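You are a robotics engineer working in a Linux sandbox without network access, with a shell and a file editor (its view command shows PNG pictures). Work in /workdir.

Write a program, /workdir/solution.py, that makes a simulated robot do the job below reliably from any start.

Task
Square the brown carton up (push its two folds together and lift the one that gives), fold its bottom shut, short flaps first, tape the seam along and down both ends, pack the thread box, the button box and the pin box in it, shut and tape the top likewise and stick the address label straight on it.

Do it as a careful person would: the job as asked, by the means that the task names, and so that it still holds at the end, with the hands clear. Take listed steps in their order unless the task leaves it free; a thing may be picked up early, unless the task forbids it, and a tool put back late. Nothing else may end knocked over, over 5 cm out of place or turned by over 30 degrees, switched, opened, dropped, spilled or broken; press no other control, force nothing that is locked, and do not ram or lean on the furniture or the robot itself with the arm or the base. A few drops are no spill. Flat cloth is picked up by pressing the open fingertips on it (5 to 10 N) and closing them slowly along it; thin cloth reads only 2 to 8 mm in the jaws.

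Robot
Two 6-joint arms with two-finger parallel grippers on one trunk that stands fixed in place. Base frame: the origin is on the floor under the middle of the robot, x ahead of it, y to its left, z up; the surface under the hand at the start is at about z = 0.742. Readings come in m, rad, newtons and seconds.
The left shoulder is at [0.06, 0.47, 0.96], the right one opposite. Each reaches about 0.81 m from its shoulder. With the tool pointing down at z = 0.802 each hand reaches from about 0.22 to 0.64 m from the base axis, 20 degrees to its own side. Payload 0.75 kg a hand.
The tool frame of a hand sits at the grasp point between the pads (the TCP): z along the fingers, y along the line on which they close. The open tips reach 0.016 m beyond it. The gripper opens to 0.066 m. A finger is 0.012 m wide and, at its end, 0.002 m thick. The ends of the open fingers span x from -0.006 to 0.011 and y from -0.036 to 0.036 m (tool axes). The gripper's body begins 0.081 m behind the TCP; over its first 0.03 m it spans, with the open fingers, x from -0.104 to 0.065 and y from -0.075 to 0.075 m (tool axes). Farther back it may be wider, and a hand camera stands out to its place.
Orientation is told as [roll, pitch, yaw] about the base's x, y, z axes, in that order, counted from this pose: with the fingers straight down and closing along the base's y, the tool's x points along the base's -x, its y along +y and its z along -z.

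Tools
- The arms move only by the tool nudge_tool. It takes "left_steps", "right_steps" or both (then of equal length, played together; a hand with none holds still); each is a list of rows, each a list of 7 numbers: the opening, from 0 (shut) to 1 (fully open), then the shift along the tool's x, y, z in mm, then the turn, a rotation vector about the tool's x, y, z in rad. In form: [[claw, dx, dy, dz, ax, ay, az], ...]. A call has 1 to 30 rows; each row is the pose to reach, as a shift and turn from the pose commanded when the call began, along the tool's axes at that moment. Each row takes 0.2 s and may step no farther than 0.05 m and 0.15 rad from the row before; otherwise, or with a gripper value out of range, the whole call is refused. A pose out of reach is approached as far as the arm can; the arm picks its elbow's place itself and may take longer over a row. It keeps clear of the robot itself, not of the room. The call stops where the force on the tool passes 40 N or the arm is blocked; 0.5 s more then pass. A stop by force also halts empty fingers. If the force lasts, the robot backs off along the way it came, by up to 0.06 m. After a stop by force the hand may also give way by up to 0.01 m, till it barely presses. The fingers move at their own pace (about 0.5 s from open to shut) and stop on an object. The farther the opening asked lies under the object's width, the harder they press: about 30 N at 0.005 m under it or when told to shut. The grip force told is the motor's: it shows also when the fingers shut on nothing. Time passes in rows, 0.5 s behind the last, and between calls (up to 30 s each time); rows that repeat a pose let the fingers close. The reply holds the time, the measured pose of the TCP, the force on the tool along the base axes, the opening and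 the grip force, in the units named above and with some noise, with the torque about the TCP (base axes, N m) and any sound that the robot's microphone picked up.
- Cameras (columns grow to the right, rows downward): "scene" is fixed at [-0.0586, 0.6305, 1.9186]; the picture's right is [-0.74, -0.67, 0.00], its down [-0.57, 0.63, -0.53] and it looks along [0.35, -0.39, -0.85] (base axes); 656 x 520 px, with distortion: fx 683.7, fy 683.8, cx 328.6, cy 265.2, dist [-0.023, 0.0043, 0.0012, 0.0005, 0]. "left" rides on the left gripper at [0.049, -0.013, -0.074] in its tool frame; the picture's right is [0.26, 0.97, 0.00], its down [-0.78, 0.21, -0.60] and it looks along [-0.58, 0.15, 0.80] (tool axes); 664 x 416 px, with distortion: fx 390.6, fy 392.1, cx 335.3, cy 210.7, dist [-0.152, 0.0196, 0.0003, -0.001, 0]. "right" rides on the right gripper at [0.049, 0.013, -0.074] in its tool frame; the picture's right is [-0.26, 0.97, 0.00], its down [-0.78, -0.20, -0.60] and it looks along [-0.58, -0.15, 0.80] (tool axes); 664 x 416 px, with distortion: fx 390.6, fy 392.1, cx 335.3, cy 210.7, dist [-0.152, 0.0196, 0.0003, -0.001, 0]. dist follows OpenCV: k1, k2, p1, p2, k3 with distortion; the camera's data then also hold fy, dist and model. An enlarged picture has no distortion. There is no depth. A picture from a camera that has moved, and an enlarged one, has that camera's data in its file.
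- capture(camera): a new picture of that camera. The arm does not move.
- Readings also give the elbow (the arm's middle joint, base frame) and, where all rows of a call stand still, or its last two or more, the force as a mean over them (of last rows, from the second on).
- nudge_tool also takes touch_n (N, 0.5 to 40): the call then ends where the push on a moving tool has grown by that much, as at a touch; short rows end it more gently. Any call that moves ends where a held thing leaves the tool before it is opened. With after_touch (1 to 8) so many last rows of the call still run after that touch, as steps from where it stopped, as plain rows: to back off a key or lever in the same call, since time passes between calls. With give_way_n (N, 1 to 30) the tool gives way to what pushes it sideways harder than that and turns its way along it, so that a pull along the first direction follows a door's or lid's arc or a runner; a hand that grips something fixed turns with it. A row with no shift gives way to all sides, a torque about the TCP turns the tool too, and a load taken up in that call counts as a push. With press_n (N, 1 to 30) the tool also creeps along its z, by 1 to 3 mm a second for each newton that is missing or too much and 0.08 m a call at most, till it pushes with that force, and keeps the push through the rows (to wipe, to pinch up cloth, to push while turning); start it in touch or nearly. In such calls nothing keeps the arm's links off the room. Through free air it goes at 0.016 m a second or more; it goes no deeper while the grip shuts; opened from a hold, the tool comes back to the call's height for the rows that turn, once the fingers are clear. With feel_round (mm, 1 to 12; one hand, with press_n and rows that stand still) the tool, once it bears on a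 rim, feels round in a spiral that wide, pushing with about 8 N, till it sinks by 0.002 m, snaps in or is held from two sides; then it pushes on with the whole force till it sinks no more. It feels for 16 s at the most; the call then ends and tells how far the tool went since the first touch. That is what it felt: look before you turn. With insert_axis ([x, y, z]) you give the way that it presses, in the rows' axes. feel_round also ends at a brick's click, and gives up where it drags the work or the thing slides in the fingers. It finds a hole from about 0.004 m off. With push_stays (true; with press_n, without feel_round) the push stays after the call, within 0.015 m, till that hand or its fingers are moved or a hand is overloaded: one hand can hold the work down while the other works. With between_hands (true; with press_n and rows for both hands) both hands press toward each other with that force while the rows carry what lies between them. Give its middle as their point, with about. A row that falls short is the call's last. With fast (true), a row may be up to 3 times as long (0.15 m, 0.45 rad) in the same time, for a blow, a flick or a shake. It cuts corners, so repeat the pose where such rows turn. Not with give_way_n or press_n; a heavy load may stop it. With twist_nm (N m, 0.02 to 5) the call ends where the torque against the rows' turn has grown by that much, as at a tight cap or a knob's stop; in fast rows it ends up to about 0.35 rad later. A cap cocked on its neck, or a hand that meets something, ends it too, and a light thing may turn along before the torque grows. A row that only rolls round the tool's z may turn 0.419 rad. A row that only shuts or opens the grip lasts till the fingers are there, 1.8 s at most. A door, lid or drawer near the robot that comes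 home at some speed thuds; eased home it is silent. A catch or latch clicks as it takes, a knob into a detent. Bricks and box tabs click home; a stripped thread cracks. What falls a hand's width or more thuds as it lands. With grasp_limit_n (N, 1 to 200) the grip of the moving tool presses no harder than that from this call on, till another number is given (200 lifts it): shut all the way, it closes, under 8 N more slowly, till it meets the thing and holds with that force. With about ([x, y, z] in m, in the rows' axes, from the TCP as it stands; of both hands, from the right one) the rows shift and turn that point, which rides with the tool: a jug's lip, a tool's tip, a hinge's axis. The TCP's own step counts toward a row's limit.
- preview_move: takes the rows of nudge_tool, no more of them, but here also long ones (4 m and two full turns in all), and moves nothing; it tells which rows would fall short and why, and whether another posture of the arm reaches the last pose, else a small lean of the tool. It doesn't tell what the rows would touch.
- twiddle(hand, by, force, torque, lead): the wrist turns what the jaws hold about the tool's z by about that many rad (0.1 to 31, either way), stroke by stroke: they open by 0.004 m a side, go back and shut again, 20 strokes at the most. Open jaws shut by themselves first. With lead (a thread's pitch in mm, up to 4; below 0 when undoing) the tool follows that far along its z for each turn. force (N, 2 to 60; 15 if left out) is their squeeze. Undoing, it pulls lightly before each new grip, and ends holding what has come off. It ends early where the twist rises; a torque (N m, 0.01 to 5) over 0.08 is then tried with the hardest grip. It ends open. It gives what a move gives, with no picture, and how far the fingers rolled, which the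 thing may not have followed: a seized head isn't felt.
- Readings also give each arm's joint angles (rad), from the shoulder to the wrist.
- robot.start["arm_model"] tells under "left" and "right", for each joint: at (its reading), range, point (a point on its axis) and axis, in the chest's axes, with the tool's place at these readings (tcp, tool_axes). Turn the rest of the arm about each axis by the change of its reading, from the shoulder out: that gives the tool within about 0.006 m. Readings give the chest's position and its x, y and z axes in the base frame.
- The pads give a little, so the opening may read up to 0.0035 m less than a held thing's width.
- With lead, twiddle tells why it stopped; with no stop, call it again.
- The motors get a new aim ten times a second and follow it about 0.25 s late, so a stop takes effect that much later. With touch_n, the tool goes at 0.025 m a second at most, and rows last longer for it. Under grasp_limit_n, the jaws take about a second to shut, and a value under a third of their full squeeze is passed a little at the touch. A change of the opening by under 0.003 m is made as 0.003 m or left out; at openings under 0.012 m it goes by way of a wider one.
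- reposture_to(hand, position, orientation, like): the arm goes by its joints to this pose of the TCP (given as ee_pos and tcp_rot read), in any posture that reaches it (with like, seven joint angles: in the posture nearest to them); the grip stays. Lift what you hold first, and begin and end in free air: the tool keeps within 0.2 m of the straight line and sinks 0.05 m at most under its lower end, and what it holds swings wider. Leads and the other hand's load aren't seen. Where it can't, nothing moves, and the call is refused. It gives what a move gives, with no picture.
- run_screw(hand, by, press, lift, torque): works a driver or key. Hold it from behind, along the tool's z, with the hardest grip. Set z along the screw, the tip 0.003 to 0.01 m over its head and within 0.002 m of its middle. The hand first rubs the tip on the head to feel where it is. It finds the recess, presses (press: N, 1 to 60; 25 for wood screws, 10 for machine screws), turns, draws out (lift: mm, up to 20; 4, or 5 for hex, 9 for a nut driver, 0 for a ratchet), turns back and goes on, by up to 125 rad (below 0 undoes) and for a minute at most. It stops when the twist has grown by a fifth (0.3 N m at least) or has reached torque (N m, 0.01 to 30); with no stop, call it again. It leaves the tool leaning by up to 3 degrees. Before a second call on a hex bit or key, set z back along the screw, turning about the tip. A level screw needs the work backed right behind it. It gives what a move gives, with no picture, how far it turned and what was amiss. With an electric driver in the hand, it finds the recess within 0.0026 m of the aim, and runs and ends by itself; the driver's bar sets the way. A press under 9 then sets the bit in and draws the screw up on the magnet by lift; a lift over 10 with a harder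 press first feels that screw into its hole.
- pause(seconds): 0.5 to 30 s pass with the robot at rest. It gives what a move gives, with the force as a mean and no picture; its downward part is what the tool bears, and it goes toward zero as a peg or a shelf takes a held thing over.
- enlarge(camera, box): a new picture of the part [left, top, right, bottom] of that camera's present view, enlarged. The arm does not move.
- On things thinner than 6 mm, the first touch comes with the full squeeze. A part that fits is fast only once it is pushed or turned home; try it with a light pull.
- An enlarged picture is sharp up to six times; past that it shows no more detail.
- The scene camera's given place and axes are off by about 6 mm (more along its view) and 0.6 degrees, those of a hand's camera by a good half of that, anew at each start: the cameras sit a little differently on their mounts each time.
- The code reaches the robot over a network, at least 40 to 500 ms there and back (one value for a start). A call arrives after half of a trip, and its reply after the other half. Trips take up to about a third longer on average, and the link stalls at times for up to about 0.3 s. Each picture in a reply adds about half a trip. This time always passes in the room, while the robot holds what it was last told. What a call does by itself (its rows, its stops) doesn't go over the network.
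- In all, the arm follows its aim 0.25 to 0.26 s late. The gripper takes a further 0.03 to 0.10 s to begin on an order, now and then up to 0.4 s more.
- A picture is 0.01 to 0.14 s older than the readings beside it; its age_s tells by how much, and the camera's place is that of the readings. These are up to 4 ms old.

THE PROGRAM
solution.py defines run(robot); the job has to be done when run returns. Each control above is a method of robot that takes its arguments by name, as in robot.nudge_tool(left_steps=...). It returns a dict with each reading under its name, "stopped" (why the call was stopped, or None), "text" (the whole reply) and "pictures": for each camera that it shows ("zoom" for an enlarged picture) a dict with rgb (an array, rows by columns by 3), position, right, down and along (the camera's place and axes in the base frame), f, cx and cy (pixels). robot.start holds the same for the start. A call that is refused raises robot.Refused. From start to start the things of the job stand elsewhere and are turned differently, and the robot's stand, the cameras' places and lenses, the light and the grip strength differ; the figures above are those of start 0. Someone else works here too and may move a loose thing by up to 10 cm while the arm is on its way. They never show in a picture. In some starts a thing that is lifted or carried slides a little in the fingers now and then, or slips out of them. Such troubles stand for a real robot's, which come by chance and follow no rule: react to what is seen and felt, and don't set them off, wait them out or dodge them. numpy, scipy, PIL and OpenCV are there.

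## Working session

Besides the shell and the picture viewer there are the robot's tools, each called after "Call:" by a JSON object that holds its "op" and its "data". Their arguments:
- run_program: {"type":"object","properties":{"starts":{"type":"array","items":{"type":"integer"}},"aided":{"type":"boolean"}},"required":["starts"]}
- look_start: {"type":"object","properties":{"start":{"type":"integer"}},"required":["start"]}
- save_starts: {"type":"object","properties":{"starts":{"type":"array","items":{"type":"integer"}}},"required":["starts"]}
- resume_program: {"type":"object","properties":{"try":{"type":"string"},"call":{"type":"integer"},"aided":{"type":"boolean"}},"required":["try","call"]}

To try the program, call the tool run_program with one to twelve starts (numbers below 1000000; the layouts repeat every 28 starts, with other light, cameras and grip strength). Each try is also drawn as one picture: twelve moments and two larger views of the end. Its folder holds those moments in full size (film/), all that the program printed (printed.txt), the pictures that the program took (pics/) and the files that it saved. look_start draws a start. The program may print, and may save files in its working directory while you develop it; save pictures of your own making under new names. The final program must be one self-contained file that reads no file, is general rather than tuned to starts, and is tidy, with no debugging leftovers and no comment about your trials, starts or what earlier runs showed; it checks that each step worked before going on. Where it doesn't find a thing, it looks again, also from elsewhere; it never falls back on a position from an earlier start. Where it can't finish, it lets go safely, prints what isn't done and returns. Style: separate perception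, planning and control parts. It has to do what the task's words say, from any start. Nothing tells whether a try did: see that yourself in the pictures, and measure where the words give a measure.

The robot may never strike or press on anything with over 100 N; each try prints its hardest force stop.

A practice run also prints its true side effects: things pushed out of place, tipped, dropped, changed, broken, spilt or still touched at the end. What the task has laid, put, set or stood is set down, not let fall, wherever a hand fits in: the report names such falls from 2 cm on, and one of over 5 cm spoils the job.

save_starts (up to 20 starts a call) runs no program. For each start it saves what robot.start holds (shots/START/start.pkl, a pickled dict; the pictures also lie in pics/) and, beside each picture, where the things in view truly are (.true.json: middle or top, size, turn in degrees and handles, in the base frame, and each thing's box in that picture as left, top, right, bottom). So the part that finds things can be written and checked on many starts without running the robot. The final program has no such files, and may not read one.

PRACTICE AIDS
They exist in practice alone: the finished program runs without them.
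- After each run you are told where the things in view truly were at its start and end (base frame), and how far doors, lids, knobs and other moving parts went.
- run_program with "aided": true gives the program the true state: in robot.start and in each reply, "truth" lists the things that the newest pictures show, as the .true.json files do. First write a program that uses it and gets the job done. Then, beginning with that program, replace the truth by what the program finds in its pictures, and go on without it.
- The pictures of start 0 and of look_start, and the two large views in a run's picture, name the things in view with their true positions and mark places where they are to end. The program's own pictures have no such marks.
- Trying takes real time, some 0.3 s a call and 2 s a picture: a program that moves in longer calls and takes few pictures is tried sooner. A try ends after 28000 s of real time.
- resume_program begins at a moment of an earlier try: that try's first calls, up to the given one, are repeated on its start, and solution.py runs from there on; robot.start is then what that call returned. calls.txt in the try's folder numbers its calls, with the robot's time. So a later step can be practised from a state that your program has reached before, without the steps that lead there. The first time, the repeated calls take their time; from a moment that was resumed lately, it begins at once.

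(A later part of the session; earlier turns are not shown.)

```bash
cd /workdir; cat src/60_control.py src/70_workplace.py src/80_survey.py
```

```text
# ======================================================================================
# Control
# ======================================================================================

class Stopped(Trouble):
    """The robot ended a move early."""


class Hand:
    """What is known of one arm. Poses are true ones, save sent and read, which are the robot's."""

    def __init__(self, side):
        self.side = side
        self.offsets = np.zeros(6)
        self.read_q = self.read = self.opening = self.force = None
        self.aim = Goal(grip=1.0, push=ZERO)
        self.sent, self.in_step = None, False
        self.rubbing, self.bias = np.zeros(6), np.zeros(6)
        self.let_go()

    def let_go(self):
        self.load, self.load_centre = 0.0, ZERO
        self.held = self.cargo = self.tool_point = self.upright = None

    def hold(self, thing, balls):
        """Notes where the held thing is now; the balls cover it in its own frame."""
        self.held = thing.carried(self.pose, HOME)
        self.cargo = cargo_of(self.held, balls)

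    def take_reading(self, reply):
        signs = vec(-1, 1, 1, -1, 1, -1) if self.side == LEFT else 1
        self.read_q = np.delete(reply[self.side + "_joint angles"], 2) * signs
        R = Rotation.from_euler("xyz", reply[self.side + "_tcp_rot"]).as_matrix() @ DOWN
        self.read = (np.array(reply[self.side + "_ee_pos"], float), R)
        self.opening = reply[self.side + "_grip_width"]
        self.force = np.array(reply[self.side + "_contact_force"], float)

    @property
    def q(self):
        return self.read_q + self.offsets

    @property
    def pose(self):
        return corrected(self.side, self.read_q, self.offsets, self.read)

    @property
    def aimed_q(self):
        q = nearest_form(posture(self.side, self.aim.p, self.aim.R), self.q)
        return self.q if np.isnan(q).any() else q

    def point(self, pose=None):
        p, R = pose or self.pose
        return p if self.tool_point is None else p + R @ self.tool_point

    def distance(self, goal):
        p, R = self.pose
        return norm(goal.p - p) + 0.1 * norm(rotvec(goal.R.T @ R))

    def nearest(self, commands):
        return int(np.argmin([self.distance(command.goal) for command in commands]))

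    def commands(self, path):
        """The poses to send so that the hand follows the path in spite of sag and friction."""
        p, R, pushes = (np.array([getattr(goal, key) for goal in path])
                        for key in ("p", "R", "push"))
        start = self.aimed_q
        q = joint_path(self.side, p, R, start)
        if joint_room(q).min() < 0:
            raise Trouble(f"the {self.side} hand cannot reach {p[joint_room(q).argmin()].round(3)}")
        chain = Chain(self.side, q)
        point = self.point((chain.p, chain.R))
        travel = np.diff(q, axis=0, prepend=start[None])
        if self.tool_point is None:
            gain = np.diff(pushes, axis=0, prepend=self.aim.push[None])
            travel += chain.torques(point, gain) / JOINT_STIFFNESS
        rubbing = [self.rubbing]
        for step in travel:
            rubbing.append(np.clip(rubbing[-1] + step / 0.003, -1, 1))
        torques = chain.torques(point, pushes) - chain.weight_torques(self.load, self.load_centre)
        sag = torques / JOINT_STIFFNESS
        lag = (JOINT_FRICTION + JOINT_DRAG * np.abs(sag)) * rubbing[1:]
        sent = Chain(self.side, q - self.offsets + self.bias + sag + lag)
        return [Command(*entry) for entry in zip(sent.p, sent.R, path, rubbing[1:])]


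class Command(NamedTuple):
    p: np.ndarray
    R: np.ndarray
    goal: Goal
    rubbing: np.ndarray


def steps_between(a, b, step, spin):
    return int(np.ceil(max(norm(b.p - a.p) / step, norm(rotvec(a.R.T @ b.R)) / spin) - 1e-6))


class Arms:
    """Moves the two hands along paths."""

    def __init__(self, robot):
        self.robot = robot
        self.hands = {side: Hand(side) for side in SIDES}
        self.sounds = []
        self._note(robot.start)
        for hand in self.hands.values():
            hand.sent = hand.read
            hand.aim = Goal(*hand.pose, 1.0, ZERO)

    def __getitem__(self, side):
        return self.hands[side]

    def _note(self, reply):
        if "left_ee_pos" in reply:
            for hand in self.hands.values():
                hand.take_reading(reply)
        self.sounds += str(reply.get("heard") or "").replace(",", " ").split()

    def call(self, tool, **arguments):
        try:
            reply = getattr(self.robot, tool)(**arguments)
        except self.robot.Refused as refusal:
            raise Trouble(f"{tool} was refused: {refusal}") from None
        self._note(reply)
        return reply

    def wait(self, seconds):
        self.call("pause", seconds=seconds)

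    def calibrate(self, side, offsets):
        hand = self[side]
        p, R = corrected(side, hand.aimed_q - hand.offsets, offsets - hand.offsets, hand.aim[:2])
        hand.aim, hand.offsets = hand.aim._replace(p=p, R=R), offsets

    def get_in_step(self, side):
        """In free air: sends a whole pose, so that what the robot was told is known again."""
        hand = self[side]
        if hand.in_step:
            return
        p, R = hand.read[0] + 0.015 * Z, hand.read[1]
        try:
            self.call("reposture_to", hand=side, position=p.tolist(),
                      orientation=Rotation.from_matrix(R @ DOWN).as_euler("xyz").tolist())
        except Trouble:
            return
        hand.sent, hand.in_step, hand.bias = (p, R), True, np.zeros(6)
        hand.aim = Goal(*hand.pose, hand.aim.grip, ZERO)

    def move(self, paths, step=0.03, spin=0.12, hold=0, restarts=0, **options):
        """Plays a goal or a list of goals for each hand named in paths, all in time.

        After a stop it goes on from where the hands are, so many times as restarts allows.
        """
        paths = self._fill(paths, step, spin, hold)
        rows = self._limit({side: self[side].commands(path) for side, path in paths.items()})
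        count = len(next(iter(rows.values())))
        turning = max(sum(norm(rotvec(a.R.T @ b.R)) for a, b in zip(row, row[1:]))
                      for row in rows.values())
        size = int(np.ceil(count / np.ceil(count / (30 if turning < 2.5 else 18))))
        for first in range(0, count, size):
            part = {side: row[first:first + size] for side, row in rows.items()}
            try:
                self._send(part, options)
            except Stopped:
                if not restarts:
                    raise
                done = first + max(self[side].nearest(row) for side, row in part.items())
                self.move({side: [command.goal for command in row[done:]] for side, row in rows.items()},
                          step, spin, 0, restarts - 1, **options)
                return

    def _fill(self, paths, step, spin, hold):
        filled = {side: [self[side].aim] for side in paths}
        for goals in zip(*([path] if isinstance(path, Goal) else path for path in paths.values())):
            ends = [(path[-1], Goal(*(old if new is None else new
                                      for old, new in zip(path[-1], goal))))
                    for path, goal in zip(filled.values(), goals)]
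            count = max(max(steps_between(a, b, step, spin), int(np.ceil(
                norm(b.push - a.push) / 4 - 1e-6)), 1) for a, b in ends)
            for path, (a, b) in zip(filled.values(), ends):
                path += [between(a, b, share)._replace(push=a.push + share * (b.push - a.push))
                         for share in np.arange(1, count + 1) / count]
        return {side: path[1:] + path[-1:] * hold for side, path in filled.items()}

    def _limit(self, rows):
        """Splits the steps that the robot would refuse as too long."""
        limited = {side: [Goal(*self[side].sent)] for side in rows}
        for commands in zip(*rows.values()):
            ends = [(row[-1], command) for row, command in zip(limited.values(), commands)]
            count = max(1, *(steps_between(a, b, 0.049, 0.148) for a, b in ends))
            for row, (a, b) in zip(limited.values(), ends):
                row += [between(a, b, share) for share in np.arange(1, count + 1) / count]
        return {side: row[1:] for side, row in limited.items()}

    def _send(self, rows, options):
        steps = {}
        for side, row in rows.items():
            p, R = self[side].sent
            steps[side + "_steps"] = [
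                np.r_[c.goal.grip, 1000 * R.T @ (c.p - p), rotvec(R.T @ c.R)].tolist() for c in row]
        reply = self.call("nudge_tool", **steps, **options)
        short = "out of reach" in reply["text"]
        for side, row in rows.items():
            hand, last = self[side], row[-1]
            if reply["stopped"] or short:
                last, hand.in_step = row[hand.nearest(row)], False
            hand.sent, hand.aim, hand.rubbing = last[:2], last.goal, last.rubbing
        if "commanded pose is now the measured" in reply["text"]:
            for hand in self.hands.values():
                hand.sent, hand.aim = hand.read, Goal(*hand.pose, hand.aim.grip, ZERO)
        for hand in (self[side] for side in rows):
            if hand.distance(hand.aim) > 0.07:
                short, hand.in_step = True, False
        if reply["stopped"] or short:
            raise Stopped(reply["stopped"] or "a hand could not follow its path")

    def shift(self, side, by, **options):
        self.move({side: Goal(self[side].aim.p + by)}, **options)

    def grip(self, side, opening, hold=3, **options):
        self.move({side: Goal(grip=opening)}, hold=hold, **options)

    def settle(self, *sides, tolerance=0.001):
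        """In free air: works off what the hands still lack of their aims."""
        for _ in range(3):
            paths = {}
            for hand in (self[side] for side in sides):
                if norm(hand.point() - hand.point(hand.aim[:2])) > tolerance:
                    error = hand.aimed_q - hand.q
                    error[np.abs(error) < 0.001] = 0
                    rubbing = np.where(error != 0, np.sign(error), hand.rubbing)
                    hand.bias = np.clip(
                        hand.bias + error * np.where(rubbing * hand.rubbing > 0, 1, 0.5), -0.06, 0.06)
                    hand.rubbing, paths[hand.side] = rubbing, hand.aim
            if not paths:
                return
            self.move(paths)

    def feel(self, side, direction, distance=0.03, step=0.003):
        """Steps in a direction until the hand stays behind; returns where, or None."""
        hand, least = self[side], np.inf
        for _ in range(int(distance / step) + 1):
            self.shift(side, step * direction)
            lag = (hand.aim.p - hand.pose[0]) @ direction
            if lag - least > 0.9 * step:
                return hand.pose[0]
            least = min(lag, least + 0.0005)
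        return None
class Workplace:
    """The arms, the cameras and what is known of the things on the table."""

    def __init__(self, robot):
        self.arms = Arms(robot)
        self.scene = {k: v for k, v in robot.start["pictures"]["scene"].items()}
        self.scene_eye = camera_pose(self.scene)[0]
        self.calibration = None
        self.things = {}
        self.gun_grasp = self.gun_home = None
        self.tumbled = set()
        self.fixtures = {"table": TABLE, "stand": STAND, "clutter": CLUTTER,
                         "poster": backdrop(0.56)}

    def blocks(self, skip=()):
        return ([block for name, block in self.fixtures.items() if name not in skip]
                + [block for name, thing in self.things.items() if name not in skip
                   for block in thing.blocks()])

    def others(self, name):
        return [thing for other, thing in self.things.items() if other != name]

    def fixed(self, without=None, boxes=False):
        """What the hands must keep clear of wherever they work, the table aside."""
        return Obstacles(self.blocks(("table", "mat", CARTON, without, *(() if boxes else BOX_SIZES))))

    def take_up(self, side, name, balls):
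        """Notes that a hand holds a thing, which the balls cover in its own frame."""
        hand = self.arms[side]
        hand.hold(self.things.pop(name), balls)

    def put_down(self, side, name):
        hand = self.arms[side]
        self.things[name] = hand.held.carried(HOME, hand.pose)
        hand.let_go()

    def obstacles(self, side, skip=()):
        other = self.arms[OTHER[side]]
        return Obstacles(self.blocks(skip),
                         Chain(other.side, other.q).balls(other.aim.grip, other.cargo))

    def travel(self, side, goal, skip=(), room=0.025):
        self.arms.get_in_step(side)
        route = plan_route(self.arms[side], goal, self.obstacles(side, skip), room)
        self.arms.move({side: route}, step=0.04, spin=0.14)

    def withdraw(self, side):
        """Eases an empty hand off whatever it touches or pinches, and backs it away."""
        hand = self.arms[side]
        p, R = hand.pose
        grip = 0.0 if hand.opening < 0.0015 else min(1.0, hand.opening / JAW + 0.3)
        for goal in (Goal(p, R, grip, ZERO), Goal(p - 0.03 * R[:, 2] + 0.015 * Z),
                     Goal(p - 0.05 * R[:, 2] + 0.04 * Z)):
            try:
                self.arms.move({side: goal}, step=0.01, hold=1)
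            except Trouble:
                pass

    def take_places(self, goals):
        """Takes hands to their goals, after moving an arm aside that is in the way of one."""
        for side, goal in goals.items():
            mine = Chain(side, posture(side, goal.p, goal.R)).balls(1.0, self.arms[side].cargo)
            if gap_between(mine, self.obstacles(side).balls) < 0.03:
                self.rest(OTHER[side], around(goal.p, 0.1))
        for side, goal in goals.items():
            self.travel(side, goal)

    def rest(self, side, targets):
        self.travel(side, plan_rest(self.arms[side], targets, self.obstacles(side), self.scene_eye))

    def shoot(self, camera, box=None):
        if box is None:
            picture = self.arms.call("capture", camera=camera)["pictures"][camera]
        else:
            picture = self.arms.call("enlarge", camera=camera, box=box)["pictures"]["zoom"]
        centres, radii = zip(*(Chain(side, self.arms[side].q).silhouette(
            self.arms[side].opening / JAW) for side in SIDES))
        q = None if camera == "scene" else self.arms[camera].read_q
        return Shot(camera, picture, q, (np.vstack(centres), np.concatenate(radii)))

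    def shoot_closely(self, point, radius):
        """An enlarged picture of the scene camera round a point, or the whole if that is off it."""
        position, axes = camera_pose(self.scene)
        x, y, depth = (point - position) @ axes
        centre = self.scene["f"] * vec(x, y) / depth + (self.scene["cx"], self.scene["cy"])
        half = max(self.scene["f"] * radius / depth, 45) * vec(1.2, 1)
        size = self.scene["rgb"].shape[1::-1]
        low, high = np.clip(centre - half, 0, size), np.clip(centre + half, 0, size)
        if (high - low).min() < 40:
            return self.shoot("scene")
        return self.shoot("scene", [int(v) for v in (*low, *high)])

    def view(self, camera):
        return self.calibration.view(self.shoot(camera))

    def close_view(self, point, radius):
        return self.calibration.view(self.shoot_closely(point, radius))

    def look(self, side, point, radius, direction, distance=0.27):
        """Takes the hand's camera to a place from which it sees round a point; gives its view."""
        self.travel(side, plan_look(self.arms[side], around(point, radius), direction, distance,
                                    self.obstacles(side), self.scene_eye))
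        return self.view(side)
# ======================================================================================
# The job
# ======================================================================================

MIDDLE = vec(0.43, 0.03, MAT_Z)
WHOLE_TABLE = (0.2, 0.75, -0.6, 0.65)
LOOKS = (vec(0.3, 0, -1), vec(0.2, 0.7, -1), vec(0.9, 0, -1), vec(0.2, -0.6, -1))


def calibrate(place):
    """Finds the mat, and from pictures of it the errors of both arms and all cameras."""
    for side in SIDES:
        place.rest(side, around(MIDDLE, 0.2))
    shots = [place.shoot("scene")]
    view = View(shots[0].picture, shots[0].balls)
    mat = sightings(Thing(MAT_SHAPE, MIDDLE, LEVEL), [view], WHOLE_TABLE, (-8, 0, 8))[0]
    mat = refine(mat, [view], (0.02, 0.02, 0, 0, 0, 5))
    poster = find_poster(mat, view)
    place.fixtures["poster"] = poster_block(poster) if poster else backdrop(mat.p[0] + 0.17)
    shots.append(place.shoot_closely(mat.p, 0.24))
    for attempt in range(3):
        for side in SIDES:
            for goal in plan_calibration(place.arms[side], mat, place.obstacles(side), 8, attempt):
                place.travel(side, goal)
                shots.append(place.shoot(side))
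            place.rest(side, around(mat.p, 0.2))
        calibration = Calibration(mat)
        cameras = [shot.camera for shot in calibration.fit(shots)]
        if min(map(cameras.count, SIDES)) >= 6 and "scene" in cameras:
            break
        mat = calibration.mat
    else:
        raise Trouble("the pictures of the mat do not agree with one another")
    place.calibration = calibration
    for side in SIDES:
        place.arms.calibrate(side, calibration.offsets(side))
    place.things["mat"] = calibration.mat


def scan(place):
    """Views of the whole table from the scene camera and both hands."""
    middle = place.things["mat"].p
    for side in SIDES:
        place.rest(side, around(middle, 0.2))
    views = [place.view("scene")] + [place.close_view(middle + y * Y, 0.25) for y in (-0.35, 0, 0.35)]
    for side, y in zip(SIDES, (0.35, -0.33)):
        views += [place.look(side, middle + vec(x, y, 0.02), 0.15, LOOKS[0], 0.33) for x in (-0.06, 0.14)]
    return views


def recognise(place, name, views):
    """A thing's likeliest place in the views, and whether they leave no doubt of it."""
    kind, others, fits = KINDS[name], place.others(name), []
    if name in place.things:
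        fits.append(best_fit([place.things[name]], views, others))
    if not fits or fits[0][1] < kind.least:
        thing, fit = find(kind, views, WHOLE_TABLE, others)
        fits.append((right_way_round(thing, views) if name == CARTON else thing, fit))
        if name in place.tumbled:
            fits.append(find(on_its_side(name), views, WHOLE_TABLE, others))
    thing, fit = max(fits, key=lambda entry: entry[1] - 0.05 * (entry is not fits[0]))
    print("recognise", name, thing.p.round(3), round(heading(thing.R[:, 0])), [round(float(f[1]), 2) for f in fits])
    return thing, fit >= kind.least


def locate(place, name, views):
    """Finds a thing on the table in the views; failing that, looks again from elsewhere."""
    radius = KINDS[name].radius
    thing, sure = recognise(place, name, views)
    for attempt in range(2 * len(LOOKS)):
        if sure:
            break
        if attempt % len(LOOKS) == 2:
            views = scan(place)
        else:
            side = LEFT if thing.p[1] > 0 else RIGHT
            views = [place.look(side, thing.p, radius, LOOKS[attempt % len(LOOKS)], 0.2 + radius / 2),
                     place.close_view(thing.p, radius + 0.1)] + views[:1] * (attempt > 0)
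        thing, sure = recognise(place, name, views)
    if not sure:
        raise Trouble(f"the {name} is not to be found")
    place.things[name] = thing
    return thing


def has_moved(place, name, views, tolerance=0.004):
    """Looks whether a thing still lies where it was taken to lie."""
    before = place.things[name]
    after = locate(place, name, views)
    return (norm(after.p - before.p) > tolerance
            or abs(wrap(heading(after.R[:, 0]) - heading(before.R[:, 0]), KINDS[name].period)) > 5)


def survey(place):
    views, doubtful = scan(place), []
    for name in KINDS:
        thing, sure = recognise(place, name, views)
        if sure:
            place.things[name] = thing
        else:
            doubtful.append(name)
    for name in doubtful:
        locate(place, name, views)
    del place.fixtures["clutter"]
```

```bash
cd /workdir; cat src/82_square.py src/90_run.py
```

```text
def take_box(place, name, along, tilts):
    """Grips a box with the left hand and lifts it off the table."""
    arms = place.arms
    for _ in range(5):
        size = box_extent(name, place.things[name])
        path, _ = easiest(LEFT, box_grasps(place.things[name], size, along, tilts),
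                          Obstacles(place.blocks(("table", "mat", name))))
        above, goal = path
        place.travel(LEFT, above)
        if has_moved(place, name, [place.view(LEFT), place.close_view(goal.p, 0.12)], 0.0015):
            continue
        arms.move({LEFT: goal.by(0.03 * Z)})
        arms.settle(LEFT)
        arms.move({LEFT: goal}, step=0.01)
        arms.grip(LEFT, 0.0, hold=6, grasp_limit_n=12)
        place.take_up(LEFT, name, box_balls(name))
        try:
            arms.move({LEFT: goal.by(0.018 * Z, grip=0.0)}, step=0.008)
        except Stopped:
            pass
        if abs(arms[LEFT].opening - size[1]) < 0.005:
            return
        place.put_down(LEFT, name)
        arms.move({LEFT: [goal, above]}, step=0.015)
    raise Trouble(f"the {name} could not be picked up")


def set_aside(place, name, keep_clear):
    arms, box = place.arms, place.things[name]
    take_box(place, name, 0.0, (0, 10, 20))
    goal = plan_parking(box, arms[LEFT], keep_clear,
                        Obstacles(place.blocks(("table", "mat"))), place.things["mat"])
    place.travel(LEFT, goal.by(0.018 * Z), room=0.004)
    arms.move({LEFT: goal.by(0.001 * Z)}, step=0.008)
    arms.grip(LEFT, 1.0)
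    place.put_down(LEFT, name)
    arms.shift(LEFT, 0.07 * Z)
    locate(place, name, [place.view(LEFT), place.close_view(goal.p, 0.12)])


def carton_views(place, radius=0.25):
    carton = place.things[CARTON]
    return [place.close_view(carton.edge_points(slice(None)).mean(0), radius)] + [place.view(side) for side in SIDES]


def slide_flat(place, target):
    """Presses on the flat carton with both hands and slides it toward the target."""
    arms, carton = place.arms, place.things[CARTON]
    paths = plan_slide(carton, target, place.fixed(boxes=True), 6)
    for side in SIDES:
        place.rest(side, around(carton.p, 0.2))
    for side, path in paths.items():
        place.travel(side, path[0].by(0.05 * Z, push=ZERO))
    if has_moved(place, CARTON, carton_views(place), 0.01):
        return
    arms.move({side: [path[0].by(0.012 * Z, push=ZERO), path[0]] for side, path in paths.items()}, step=0.012)
    arms.move(paths, step=0.012, hold=2)
    arms.move({side: [path[-1].by(push=ZERO), path[-1].by(0.08 * Z, push=ZERO)] for side, path in paths.items()})
    for side in SIDES:
        place.rest(side, around(carton.p, 0.2))
    locate(place, CARTON, carton_views(place))


def lay_out(place):
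    """Makes room, and slides the flat carton to where both hands can get at its folds."""
    mat = place.things["mat"]
    for _ in range(12):
        carton = place.things[CARTON]
        target = plan_flat_place(carton, place.fixed(), mat)
        costs = [flat_place_cost(place_, place.fixed(), mat) for place_ in (carton, target)]
        print("lay out", carton.p.round(3), heading(carton.u), target.p.round(3), heading(target.u), costs)
        if costs[0] < costs[1] + 0.25:
            target = carton
        needed = room_needed(carton, target)
        in_the_way = [name for name in BOX_SIZES
                      if Obstacles(place.things[name].blocks()).gap(*needed) < 0.008]
        if in_the_way:
            set_aside(place, max(in_the_way, key=lambda name: place.things[name].p[1]), needed)
        elif target is carton:
            return
        else:
            slide_flat(place, target)
    raise Trouble("the flat carton could not be slid to a place with room to square it up")


def track(place, views, loose=(), guesses=()):
    """Follows the opened carton in the views; tells whether they leave no doubt of it."""
    carton, fit = track_carton([place.things[CARTON], *guesses], views, place.others(CARTON), loose)
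    print("track", carton.centre.round(3), round(heading(carton.u)), carton.joints[:5].round(), round(float(fit), 2))
    if fit > 0.35:
        place.things[CARTON] = carton
    return fit > 0.35


def inspect(place, loose=(), guesses=()):
    """Looks at the opened carton with the scene camera and each free hand; gives the views."""
    for ahead, aside in ((0.35, 0.5), (0.8, 0.15), (0.0, 0.9)):
        centre = place.things[CARTON].centre
        views = [place.look(side, centre, 0.15, vec(ahead, sign * aside, -1), 0.34)
                 for side, sign in zip(SIDES, (-1, 1)) if place.arms[side].held is None]
        views.insert(0, place.close_view(centre, 0.26))
        if track(place, views, loose, guesses):
            return views
    raise Trouble("the carton does not look as it should")


def carton_has_moved(place, tolerance=0.004):
    """A last look, with the hands in their places, at whether the carton is where it was."""
    before = place.things[CARTON]
    if not track(place, carton_views(place, 0.26)):
        inspect(place)
        return True
    after = place.things[CARTON]
    return norm(after.centre - before.centre) + 0.1 * norm(after.u - before.u) > tolerance


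def prise_open(place):
    """Pushes the folds of the flat carton together and lifts the one that gives."""
    arms, carton = place.arms, place.things[CARTON]
    ready = at_folds(carton, 2, 0, 0, 24, 0.007)
    arms.move({side: goal.by(0.012 * Z) for side, goal in ready.items()})
    arms.settle(*SIDES)
    for side, above in zip(SIDES, (0, 0.005)):
        touch = arms.feel(side, -Z)
        if touch is None or abs(touch[2] - ready[side].p[2]) > 0.006:
            raise Trouble("a hand did not come down on the table beside its fold")
        ready[side] = ready[side]._replace(p=vec(*ready[side].p[:2], touch[2] + above))
        arms.move({side: ready[side].by(push=-3 * Z if side == LEFT else ZERO)})
    arms.settle(RIGHT, tolerance=0.0007)
    u = carton.u
    arms.move(both([{LEFT: ready[LEFT].by(0.007 * u, push=squeeze * u - 3 * Z),
                     RIGHT: ready[RIGHT].by(lift * Z - 0.007 * u, push=-squeeze * u)}
                    for squeeze, lift in ((3, 0), (14, 0), (14, 0.008), (18, 0.012), (18, 0.02), (14, 0.03))]),
              step=0.002)
    if (arms[RIGHT].pose[0] - arms[LEFT].pose[0]) @ u < (ready[RIGHT].p - ready[LEFT].p) @ u - 0.032:
        raise Trouble("a hand slipped off its fold")


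def square_up(place):
    """Opens the flat carton past square, so that it springs back to square."""
    arms, carton = place.arms, place.things[CARTON]
    flat = carton.corner_angle < 12
    stages = [stage for stage in OPENING + OVERFOLDING if stage[0] > carton.corner_angle]
    tilt = 24 if flat else stages[0][3]
    ready = at_folds(carton, carton.corner_angle, 0, 0, tilt, 0.007 if flat else 0.02)
    place.take_places({side: goal.by(0.05 * Z) for side, goal in ready.items()})
    if has_moved(place, CARTON, carton_views(place)) if flat else carton_has_moved(place):
        return
    if flat:
        prise_open(place)
    else:
        arms.move(both([ready, at_folds(carton, carton.corner_angle, 0, 3, tilt)]), step=0.008)
    arms.move(both([at_folds(carton, *stage) for stage in stages]), step=0.008)
    arms.wait(10)
    arms.move(both([at_folds(carton, *stage) for stage in LAYING_BACK]), step=0.008)
    away = at_folds(carton, 85, 0, 0, 44, 0.035)
    arms.move({side: [goal.by(0.01 * Z), goal.by(0.06 * Z)] for side, goal in away.items()}, step=0.015)
    place.things[CARTON] = carton.with_joints(0, 88)
    inspect(place, loose=(0,))


def closing_place(place, top):
    return plan_closing_place(place.fixed(boxes=True), place.fixed(without=GUN),
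                              place.things["mat"], top)


def stand_up(place):
    """Takes the lying carton by its upper wall and stands it on its top flaps."""
    arms, carton = place.arms, place.things[CARTON]
    target = closing_place(place, False)
    before, grasp, *path = easiest(LEFT, standing_up_paths(carton, target), place.fixed())[0]
    place.rest(RIGHT, around(target.top, 0.15))
    place.travel(LEFT, before)
    if carton_has_moved(place, 0.008):
        return
    arms.settle(LEFT)
    arms.move({LEFT: grasp}, step=0.02)
    arms.grip(LEFT, 0.0, grasp_limit_n=200)
    arms.move({LEFT: path[:-1]}, step=0.02)
    arms.settle(LEFT)
    arms.move({LEFT: path[-1]}, step=0.008)
    arms.grip(LEFT, 0.4)
    arms.move({LEFT: [Goal(path[-1].p + up * Z, turn(target.v, -lean) @ path[-1].R)
                      for up, lean in ((0.04, 14), (0.11, 28))]})
    standing = target.with_joints(0, carton.corner_angle)
    place.things[CARTON] = standing.at(standing.p + target.centre - standing.centre)
    inspect(place, loose=(0,))
def recover(place):
    """After trouble: backs the hands off, and notes what they have lost."""
    for side in SIDES:
        hand = place.arms[side]
        if hand.held is not None and hand.held.shape is not LABEL_SHAPE and hand.opening < 0.012:
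            hand.let_go()
        if hand.held is None:
            place.withdraw(side)


def persist(place, step, done, look_again, tries=6):
    """Repeats a step until it is seen to be done."""
    reason = "it did not work"
    for _ in range(tries):
        try:
            step(place)
            if done(place):
                return
        except Trouble as trouble:
            reason = trouble
            print(f"Trying again, as {trouble}.")
            recover(place)
            look_again(place)
            if done(place):
                return
    raise Trouble(reason)


def look_for_carton(place):
    """Finds the carton again, flat or opened to any angle."""
    carton = place.things[CARTON]
    if abs(carton.R[2, 2]) < 0.5:
        place.things[CARTON] = carton.with_joints(0, max(carton.corner_angle, 8))
        inspect(place, loose=(0,))
    else:
        inspect(place, loose=(0, 1, 2, 3, 4))


def square_carton(place):
    def step(place):
        if place.things[CARTON].corner_angle < 12:
            lay_out(place)
        square_up(place)

    persist(place, step, lambda place: place.things[CARTON].corner_angle > 78, look_for_carton)


def stand_carton(place):
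    persist(place, stand_up, lambda place: place.things[CARTON].R[2, 2] > 0.9, look_for_carton)


def shut_flaps(place):
    def folded(pair, angle):
        return lambda place: place.things[CARTON].joints[list(pair)].min() > angle

    persist(place, lambda place: fold_flaps(place, True), folded(SHORT_FLAPS, 74), look_for_carton)
    persist(place, lambda place: fold_flaps(place, False), folded(LONG_FLAPS, 36), look_for_carton)


def tape_up(place):
    hand = place.arms[RIGHT]
    persist(place, take_gun, lambda place: hand.held is not None, lambda place: locate(place, GUN, scan(place)))
    for _ in range(4):
        if start_strip(place):
            break
    run_strip(place)
    end_strip(place)
    put_gun(place)
    if not tape_is_on(place):
        print("TAPE NOT ON")


def turn_carton_over(place):
    persist(place, turn_over, lambda place: place.things[CARTON].joints[LOWER] > 45, inspect)


def pack_boxes(place):
    for name in PACKING:
        persist(place, lambda place: pack(place, name), lambda place: is_packed(place, name), inspect)


def turn_carton_round(place):
    target = closing_place(place, True)

    def is_there(place):
        carton = place.things[CARTON]
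        return norm(carton.centre - target.centre) < 0.02 and norm(carton.u - target.u) < 0.1

    persist(place, lambda place: draw_along(place, target), is_there, inspect)


def stick_label(place):
    hand = place.arms[RIGHT]
    persist(place, take_label, lambda place: hand.held is not None, lambda place: None)
    for _ in range(4):
        if hand.held is not None:
            lay_label(place)
    if not label_is_on(place):
        raise Trouble("the label does not lie straight on the carton")


STEPS = ((calibrate, "finding the mat"), (survey, "finding the things"),
         (square_carton, "squaring the carton up"), (stand_carton, "standing it up"),
         (shut_flaps, "shutting its bottom"), (tape_up, "taping its bottom"),
         (turn_carton_over, "turning it over"), (pack_boxes, "packing the boxes"),
         (turn_carton_round, "turning it round"), (shut_flaps, "shutting its top"),
         (tape_up, "taping its top"), (stick_label, "sticking the label on"))


def run(robot):
    place = Workplace(robot)
    for index, (step, _) in enumerate(STEPS):
        try:
            step(place)
        except Trouble as trouble:
            recover(place)
            print(f"Stopped, as {trouble}. Not done:", ", ".join(name for _, name in STEPS[index:]))
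            return
```

```bash
cd /workdir; cat src/55_paths.py; cat src/50_planning.py
```

```text
# ======================================================================================
# Planning: the paths of the hands for each step, and the places to work at
# ======================================================================================

def strain(paths, obstacles, cargo=None):
    """0 for paths that are easy and clear when played together, 1 or more if they are not safe."""
    margins, balls = [], []
    for side, path in paths.items():
        q = joint_path(side, np.array([goal.p for goal in path]),
                       np.array([goal.R for goal in path]))
        if np.isnan(q).any():
            return 20.0
        balls.append(Chain(side, q).balls(max(goal.grip for goal in path), cargo))
        margins += [joint_room(q).min() / 0.15, (q[:, 2].min() - 0.4) / 0.25,
                    (np.abs(q[:, 4]).min() - 0.08) / 0.22, obstacles.gap(*balls[-1]).min() / 0.02]
    if len(balls) == 2:
        margins.append((gap_between(*balls).min() + 0.004) / 0.015)
    return min(20.0, (np.maximum(1 - np.array(margins), 0) ** 2).sum())


def both(pairs):
    """Turns a list of goals for both hands into a path for each hand."""
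    return {side: [pair[side] for pair in pairs] for side in SIDES}


def easiest(side, paths, obstacles, cargo=None):
    """The least strained of the paths, which come in order of preference, and its strain."""
    best, least = None, np.inf
    for rank, path in enumerate(paths):
        if 0.02 * rank >= least:
            break
        cost = strain({side: path}, obstacles, cargo) + 0.02 * rank
        if cost < least:
            best, least = path, cost
    return best, least


def footprint(thing, height=0.01):
    """Small balls along the outline of a thing's solids on the table."""
    points = thing.edge_points(slice(None, None, 3))
    points = points[points[:, 2] < TABLE_Z + 0.08]
    return np.c_[points[:, :2], np.full(len(points), TABLE_Z + height)], np.zeros(len(points))


def glide(a, b, share):
    """The thing a on its way to the place of b, turning about its middle."""
    middle = a.R.T @ (a.edge_points(slice(None)).mean(0) - a.p)
    R = rot(share * rotvec(b.R @ a.R.T)) @ a.R
    return a.at(a.point(middle) + share * (b.point(middle) - a.point(middle)) - R @ middle, R)


# ---- sliding, squaring and standing up the carton ----

CLOSING_PLACE, PACKING_PLACE = vec(0.41, -0.04, -30), vec(0.41, 0.05, -105)
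OPENING = ((16, 0, 12, 24), (25, 0, 10, 26), (40, 0, 8, 32), (55, 0, 6, 38), (70, 0, 5, 40))
OVERFOLDING = ((85, 12, 4, 40), (100, 25, 4, 40), (115, 40, 4, 40), (128, 53, 4, 40),
               (138, 63, 4, 40))
LAYING_BACK = ((125, 50, 3, 40), (112, 30, 2, 42), (102, 15, 1, 46), (96, 4, 0, 48), (90, 0, 0, 46))


def at_folds(carton, corner, lift, squeeze, tilt, out=0.0):
    """Both hands' shut tips at the folds, as the carton opens and rolls up by the angle lift."""
    u = carton.u
    pivot = carton.p + LENGTH / 2 * u
    arms = {LEFT: LENGTH * blend(-u, Z, lift) - (0.003 + out) * u - CARD * Z,
            RIGHT: WIDTH * blend(u, Z, corner - lift) + (0.003 + out) * u - 0.002 * Z}
    push = squeeze * unit(arms[RIGHT] - arms[LEFT])
    return {side: tips_at(pivot + arms[side], aimed(heading(sign * u), tilt, -90 * sign), 0.0,
                          sign * push) for side, sign in zip(SIDES, (1, -1))}


def standing_up_paths(carton, target):
    """Ways to take the lying carton by its upper wall, with a level hand, and stand it up."""
    roof = carton.p + WIDTH * blend(carton.u, carton.v, carton.corner_angle) + CARD / 2 * Z
    R = target.R @ carton.R.T
    for (swing, spot), roll in itertools.product(
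            ((0, -0.04), (15, -0.04), (15, 0), (30, 0), (30, 0.04), (40, 0.04)), (1, -1)):
        inward = blend(-carton.R[:, 2], carton.u, swing)
        grasp = tips_at(roof + spot * carton.u + 0.033 * carton.R[:, 2],
                        axes_from(inward, roll * Z), 0.5, ZERO)
        lifted = grasp.by(0.07 * Z, grip=0.0)
        end = Goal(target.centre + R @ (grasp.p - carton.centre), R @ grasp.R, 0.0, ZERO)
        yield [grasp.by(-0.11 * inward), grasp, lifted,
               between(lifted, end.by(0.025 * Z), 0.5).by(0.03 * Z), end.by(0.025 * Z),
               end.by(0.003 * Z)]


def squaring_paths(carton):
    stages = [(2, 0, 0, 24, 0.012), OPENING[1], OPENING[4], OVERFOLDING[-1], LAYING_BACK[-2]]
    return both([at_folds(carton, *stage) for stage in stages])


def flat_place_cost(carton, fixed, mat):
    cost = strain(squaring_paths(carton), fixed)
    cost += ramp(fixed.gap(*footprint(carton)), 0.025, 0) ** 2
    if cost < 3:
        standing = standing_carton(CLOSING_PLACE[:2], CLOSING_PLACE[2])
        cost += easiest(LEFT, standing_up_paths(carton.with_joints(0, 88), standing), fixed)[1]
    folds = np.abs(carton.p + np.outer((-0.11, 0.25), carton.u) - mat.p)
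    return cost + 8 * np.maximum(folds[:, 0] - 0.1, 0).sum() + np.maximum(folds[:, 1] - 0.19, 0).sum()


def plan_flat_place(carton, fixed, mat):
    """A place for the flat carton, not far from where it lies, at which it can be squared up."""
    trials = [lying_carton(x, y, yaw) for x in np.arange(0.36, 0.57, 0.02)
              for y in np.arange(0.04, 0.27, 0.02) for yaw in range(-110, -59, 10)]

    def effort(trial):
        return (0.5 * norm(trial.p - carton.p) + 0.1 * norm(rotvec(trial.R @ carton.R.T))
                + 0.3 * np.abs(trial.u[0]))

    best, least = None, np.inf
    for trial in sorted(trials, key=effort):
        if effort(trial) >= least:
            break
        cost = effort(trial) + flat_place_cost(trial, fixed, mat)
        if cost < least and min(fixed.gap(*footprint(glide(carton, trial, share)))
                                for share in (0.25, 0.5, 0.75)) > 0.004:
            best, least = trial, cost
    if best is None:
        raise Trouble("there is no room to square the carton up")
    return best


def plan_slide(carton, target, obstacles, press):
    """Paths on which both hands press on the flat carton and slide it all or part of the way."""
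    spots = [vec(s, 0.008, w) for s in np.linspace(-0.07, 0.21, 8) for w in (0, -0.04, 0.04, -0.085, 0.085)]
    pairs = sorted(itertools.permutations(range(len(spots)), 2),
                   key=lambda pair: -min(norm(spots[pair[0]] - spots[pair[1]]), 0.25)
                   + abs(spots[pair[0]][2]) + abs(spots[pair[1]][2]))
    for part in (1, 0.6, 0.4, 0.25):
        stages = [glide(carton, target, part * share) for share in np.linspace(0, 1, 5)]
        paths = {}
        for side, (index, spot) in itertools.product(SIDES, enumerate(spots)):
            points = [stage.point(spot) for stage in stages]
            path = [tips_at(point, aimed(heading(point - SHOULDER[side]), 22), 0.0, -press * Z)
                    for point in points]
            if strain({side: path}, obstacles) < 0.3:
                paths[side, index] = path
        for left, right in pairs:
            if (LEFT, left) in paths and (RIGHT, right) in paths and norm(spots[left] - spots[right]) > 0.17:
                pair = {LEFT: paths[LEFT, left], RIGHT: paths[RIGHT, right]}
                if strain(pair, obstacles) < 0.6:
                    return pair
    raise Trouble("the hands cannot get at the flat carton")


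def room_needed(carton, target):
    """Balls that cover where the flat carton slides and where the left hand works on it."""
    path = squaring_paths(target)[LEFT]
    q = joint_path(LEFT, np.array([goal.p for goal in path]), np.array([goal.R for goal in path]))
    centres, radii = Chain(LEFT, q).balls(0.0)
    swept = [footprint(glide(carton, target, share)) for share in np.linspace(0, 1, 9)]
    return (np.vstack([*centres] + [balls[0] for balls in swept]),
            np.concatenate([radii] * len(q) + [balls[1] for balls in swept]))


# ---- the boxes ----

def box_balls(name):
    length, width, height = BOX_SIZES[name]
    return np.array([(x, 0, 0, np.hypot(width, height) / 2)
                     for x in np.linspace(-1, 1, 3) * (length - width) / 2])


def box_grasps(box, size, along, tilts):
    """Paths down to a box from either end, to take it so far along from its middle."""
    for tilt, sign in itertools.product(tilts, (1, -1)):
        ahead = sign * box.R[:, 0]
        point = box.p + along * ahead + (size[2] / 2 - 0.016) * Z
        goal = tips_at(point, within_reach(LEFT, point + 0.06 * Z, aimed(heading(ahead), tilt), reach=0.595), 1.0, ZERO)
        yield [goal.by(0.06 * Z), goal]


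def plan_parking(box, hand, keep_clear, obstacles, mat):
    """A path on which the hand sets the box that it holds down out of the way."""
    trials = [box.at(vec(x, y, box.p[2]), turn(Z, angle) @ box.R)
              for x in np.arange(mat.p[0] - 0.09, 0.62, 0.025)
              for y in np.arange(0.28, mat.p[1] + 0.54, 0.025) for angle in range(-60, 61, 30)]
    trials.sort(key=lambda trial: norm(trial.p - box.p) + 0.1 * np.abs(trial.R[1, 0]))
    for room in (0.04, 0.02):
        for trial in trials:
            if min(Obstacles(trial.blocks()).gap(*keep_clear) + 0.015, obstacles.gap(*footprint(trial))) > room:
                R = trial.R @ hand.held.R.T
                goal = Goal(trial.p - R @ hand.held.p, R, 1.0, ZERO)
                if strain({LEFT: [goal.by(0.05 * Z), goal]}, obstacles) < 0.2:
                    return goal._replace(grip=None)
    raise Trouble("there is no room to set a box aside")
# ======================================================================================
# Planning: free ways and places to look from
# ======================================================================================

TABLE = Block(vec(0.7, 0, TABLE_Z - 0.2), vec(0.5, 1.2, 0.2))
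STAND = Block(vec(-0.022, 0, 0.633), vec(0.2, 0.7, 0.2))
CLUTTER = Block(vec(0.7, 0, TABLE_Z), vec(0.5, 0.7, 0.08))


def backdrop(x):
    """Where the leaning poster may be as long as it is only known to stand beyond x."""
    axes = turn(Y, 28)
    return Block(vec(x, 0.1, TABLE_Z) + axes @ vec(0.2, 0, 0.15), vec(0.2, 0.33, 0.17), axes)


def poster_block(poster):
    return Block(poster.point(vec(0.145, 0, -0.045)), vec(0.175, 0.235, 0.055), poster.R)


class Obstacles:
    """Blocks, and the balls of the other arm."""

    def __init__(self, blocks, balls=None):
        self.centres, self.halves, self.axes = (np.array(column) for column in zip(*blocks))
        self.balls = balls

    def gap(self, centres, radii):
        """The least distance from each set of balls, of shape (..., balls, 3)."""
        local = centres @ np.hstack(self.axes) - np.einsum("bi,bij->bj", self.centres,
                                                           self.axes).ravel()
        beyond = np.abs(local.reshape(*centres.shape[:-1], -1, 3)) - self.halves
        outside = np.maximum(beyond, 0)
        gaps = (np.sqrt(dot(outside, outside)) + np.minimum(beyond.max(-1), 0)).min(-1)
        gap = (gaps - radii).min(-1)
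        if self.balls is not None:
            gap = np.minimum(gap, gap_between((centres, radii), self.balls))
        return np.nan_to_num(gap, nan=-1.0)


def gap_between(a, b):
    squares = (dot(a[0], a[0])[..., None] + dot(b[0], b[0])[..., None, :]
               - 2 * a[0] @ np.swapaxes(b[0], -1, -2))
    return (np.sqrt(np.maximum(squares, 0)) - a[1][:, None] - b[1]).min((-1, -2))


def blocked_share(eyes, targets, balls):
    """The share of the targets that the balls hide from each eye."""
    rays = targets - eyes[..., None, :]
    centres = balls[0] - eyes[..., None, :]
    along = unit(rays) @ np.swapaxes(centres, -1, -2)
    aside = dot(centres, centres)[..., None, :] - along ** 2
    return ((aside < balls[1] ** 2) & (along > 0) & (along < norm(rays)[..., None])).any(-1).mean(-1)


def around(point, radius):
    return point + radius * np.array([ZERO, X, -X, Y, -Y, 0.6 * Z, 0.5 * (X + Y), 0.5 * (X - Y),
                                      -0.5 * (X + Y), 0.5 * (Y - X)])


def plan_route(hand, goal, obstacles, room=0.025):
    """Goals that take the hand from where it is to the goal, round the obstacles."""
    side, start = hand.side, hand.aimed_q
    end = posture(side, goal.p, goal.R)
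    if joint_room(end) < 0:
        raise Trouble(f"the {side} hand cannot reach {goal.p.round(3)}")
    grip = hand.aim.grip if goal.grip is None else goal.grip

    def gaps(q):
        return obstacles.gap(*Chain(side, q).balls(max(grip, hand.aim.grip), hand.cargo))

    at_start, at_end = gaps(np.array([start, end])) - 0.002

    def free(a, b):
        q = np.linspace(a, b, int(joint_distance(a, b) / 0.012) + 2)
        need = np.minimum(at_start + 0.15 * joint_distance(q, start),
                          at_end + 0.15 * joint_distance(q, end))
        if hand.upright is not None and (Chain(side, q).R @ hand.upright)[:, 2].min() < -0.25:
            return False
        return (gaps(q) >= np.minimum(need, room)).all()

    corners = [start, end] if free(start, end) else search_way(start, end, free)
    if corners is None:
        raise Trouble(f"the {side} hand finds no free way to {goal.p.round(3)}")
    q = np.vstack([np.linspace(a, b, int(max(joint_distance(a, b) / 0.03,
                                             np.abs(a - b).max() / 0.12)) + 2)[1:]
                   for a, b in zip(corners, corners[1:])])
    chain = Chain(side, q)
    return [Goal(p, R, grip, ZERO) for p, R in zip(chain.p, chain.R)]


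def search_way(start, end, free):
    """Grows a tree from either end until they meet, then cuts the corners of the way."""
    random = np.random.default_rng(0)
    low, high = JOINT_LOW + 0.08, JOINT_HIGH - 0.06
    low[2], low[4] = 0.3, 0.2
    trees = [[[start]], [[end]]]
    for attempt in range(2500):
        mine, theirs = trees[attempt % 2], trees[1 - attempt % 2]
        q = start + (end - start) * random.random()
        q = np.clip(q + random.normal(size=6) * (0.06 + attempt / 4000) / JOINT_WEIGHT, low, high)
        branch = mine[joint_distance(np.array([b[-1] for b in mine]), q).argmin()]
        q = branch[-1] + (q - branch[-1]) * min(1, 0.12 / joint_distance(q, branch[-1]))
        if not free(branch[-1], q):
            continue
        mine.append(branch + [q])
        facing = theirs[joint_distance(np.array([b[-1] for b in theirs]), q).argmin()]
        if free(q, facing[-1]):
            way = (mine[-1] + facing[::-1])[::-1 if attempt % 2 else 1]
            break
    else:
        return None
    for attempt in range(40):
        i, j = np.sort(random.integers(0, len(way) - 1, 2))
        a = way[i] + (way[i + 1] - way[i]) * random.random() * (attempt % 2)
        b = way[j + 1] + (way[j] - way[j + 1]) * random.random() * (attempt % 2)
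        if i < j and free(a, b):
            way = way[:i + 1] + [a, b] * (attempt % 2) + way[j + 1:]
    return way


def easy(q):
    """Whether postures are well within the joints' limits and away from a straight wrist."""
    return (joint_room(q) > 0.12) & (q[..., 2] > 0.4) & (q[..., 4] > 0.3)


def camera_postures(hand, targets, directions, distances, obstacles, random):
    """Free postures in which the hand's camera sees a target over the fingertips."""
    x = unit(np.cross(directions, random.normal(size=directions.shape)))
    camera = np.stack([x, np.cross(directions, x), directions], -1) @ turn(X, -5)
    R = camera @ CAMERA_AXES[hand.side].T
    eyes = targets - distances[:, None] * directions
    q = posture(hand.side, eyes - R @ CAMERA_PLACE[hand.side], R)
    usable = np.flatnonzero(easy(q))
    usable = usable[obstacles.gap(*Chain(hand.side, q[usable]).balls(1.0, hand.cargo)) > 0.03]
    if not len(usable):
        raise Trouble(f"the {hand.side} camera has no place to look from")
    return q[usable], eyes[usable], usable


def posture_goal(side, q, grip=None):
    chain = Chain(side, q)
    return Goal(chain.p, chain.R, grip)


def plan_look(hand, targets, direction, distance, obstacles, scene_eye):
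    """A goal from which the hand's camera sees the targets, roughly along a direction."""
    random = np.random.default_rng(0)
    directions = unit(unit(direction) + random.normal(size=(1500, 3)) * 0.3)
    factors = random.uniform(0.8, 1.4, len(directions))
    q, eyes, used = camera_postures(hand, targets.mean(0), directions, distance * factors,
                                    obstacles, random)
    cost = (joint_distance(q, hand.aimed_q) + 1.2 * norm(directions[used] - unit(direction))
            + 0.7 * np.abs(factors[used] - 1) + blocked_share(eyes, targets, obstacles.balls)
            + 0.6 * blocked_share(scene_eye, targets, Chain(hand.side, q).silhouette(1.0)))
    return posture_goal(hand.side, q[cost.argmin()], 1.0 if hand.cargo is None else None)


def plan_rest(hand, targets, obstacles, scene_eye):
    """A goal to the side of the work from which the arm hides little of the targets."""
    sign = 1 if hand.side == LEFT else -1
    poses = [(SHOULDER[hand.side] + out * bearing(sign * angle) + up * Z, aimed(sign * angle, tilt))
             for angle in (0, 15, 30, 45, 60) for out, up, tilt in ((0.24, 0.04, 10), (0.33, 0.1, 30))]
    q = posture(hand.side, *map(np.array, zip(*poses)))
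    chain = Chain(hand.side, q)
    cost = (blocked_share(scene_eye, targets, chain.silhouette(1.0)) + 0.02 * np.abs(q[:, 0])
            + 9 * ~easy(q) + 9 * (obstacles.gap(*chain.balls(1.0, hand.cargo)) < 0.03))
    return posture_goal(hand.side, q[cost.argmin()])


def plan_calibration(hand, mat, obstacles, count, seed):
    """Goals from which the camera sees the mat in postures that tell the arm's errors apart."""
    random = np.random.default_rng(seed)
    directions = unit(random.normal(size=(1200, 3)) * vec(0.45, 0.45, 0) - Z)
    targets = mat.p + random.normal(size=directions.shape) * vec(0.02, 0.03, 0)
    q = camera_postures(hand, targets, directions, random.uniform(0.27, 0.4, len(targets)),
                        obstacles, random)[0]
    chain = Chain(hand.side, q)
    levers = np.stack([chain.torques(mat.p, force) for force in LEVEL], 1)
    turns = np.stack([chain.torques(mat.p + a, b) - chain.torques(mat.p, b)
                      for a, b in ((X, Y), (Y, Z), (Z, X))], 1)
    mount = np.concatenate([chain.R, np.zeros_like(chain.R)], 1)
    shift = np.broadcast_to(np.eye(6)[:, [0, 1, 3]], mount.shape)
    slopes = np.concatenate([np.concatenate([levers, 0.2 * turns], 1), 0.2 * mount, shift], 2)
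    gains = np.swapaxes(slopes, 1, 2) @ slopes
    known, chosen = 1e-3 * np.eye(12), []
    for _ in range(count):
        merit = np.linalg.slogdet(known + gains)[1]
        merit[chosen] = -np.inf
        chosen.append(merit.argmax())
        known = known + gains[chosen[-1]]
    goals, here = [], hand.aimed_q
    while chosen:
        here = q[chosen.pop(joint_distance(q[chosen], here).argmin())]
        goals.append(posture_goal(hand.side, here, 1.0))
    return goals
```

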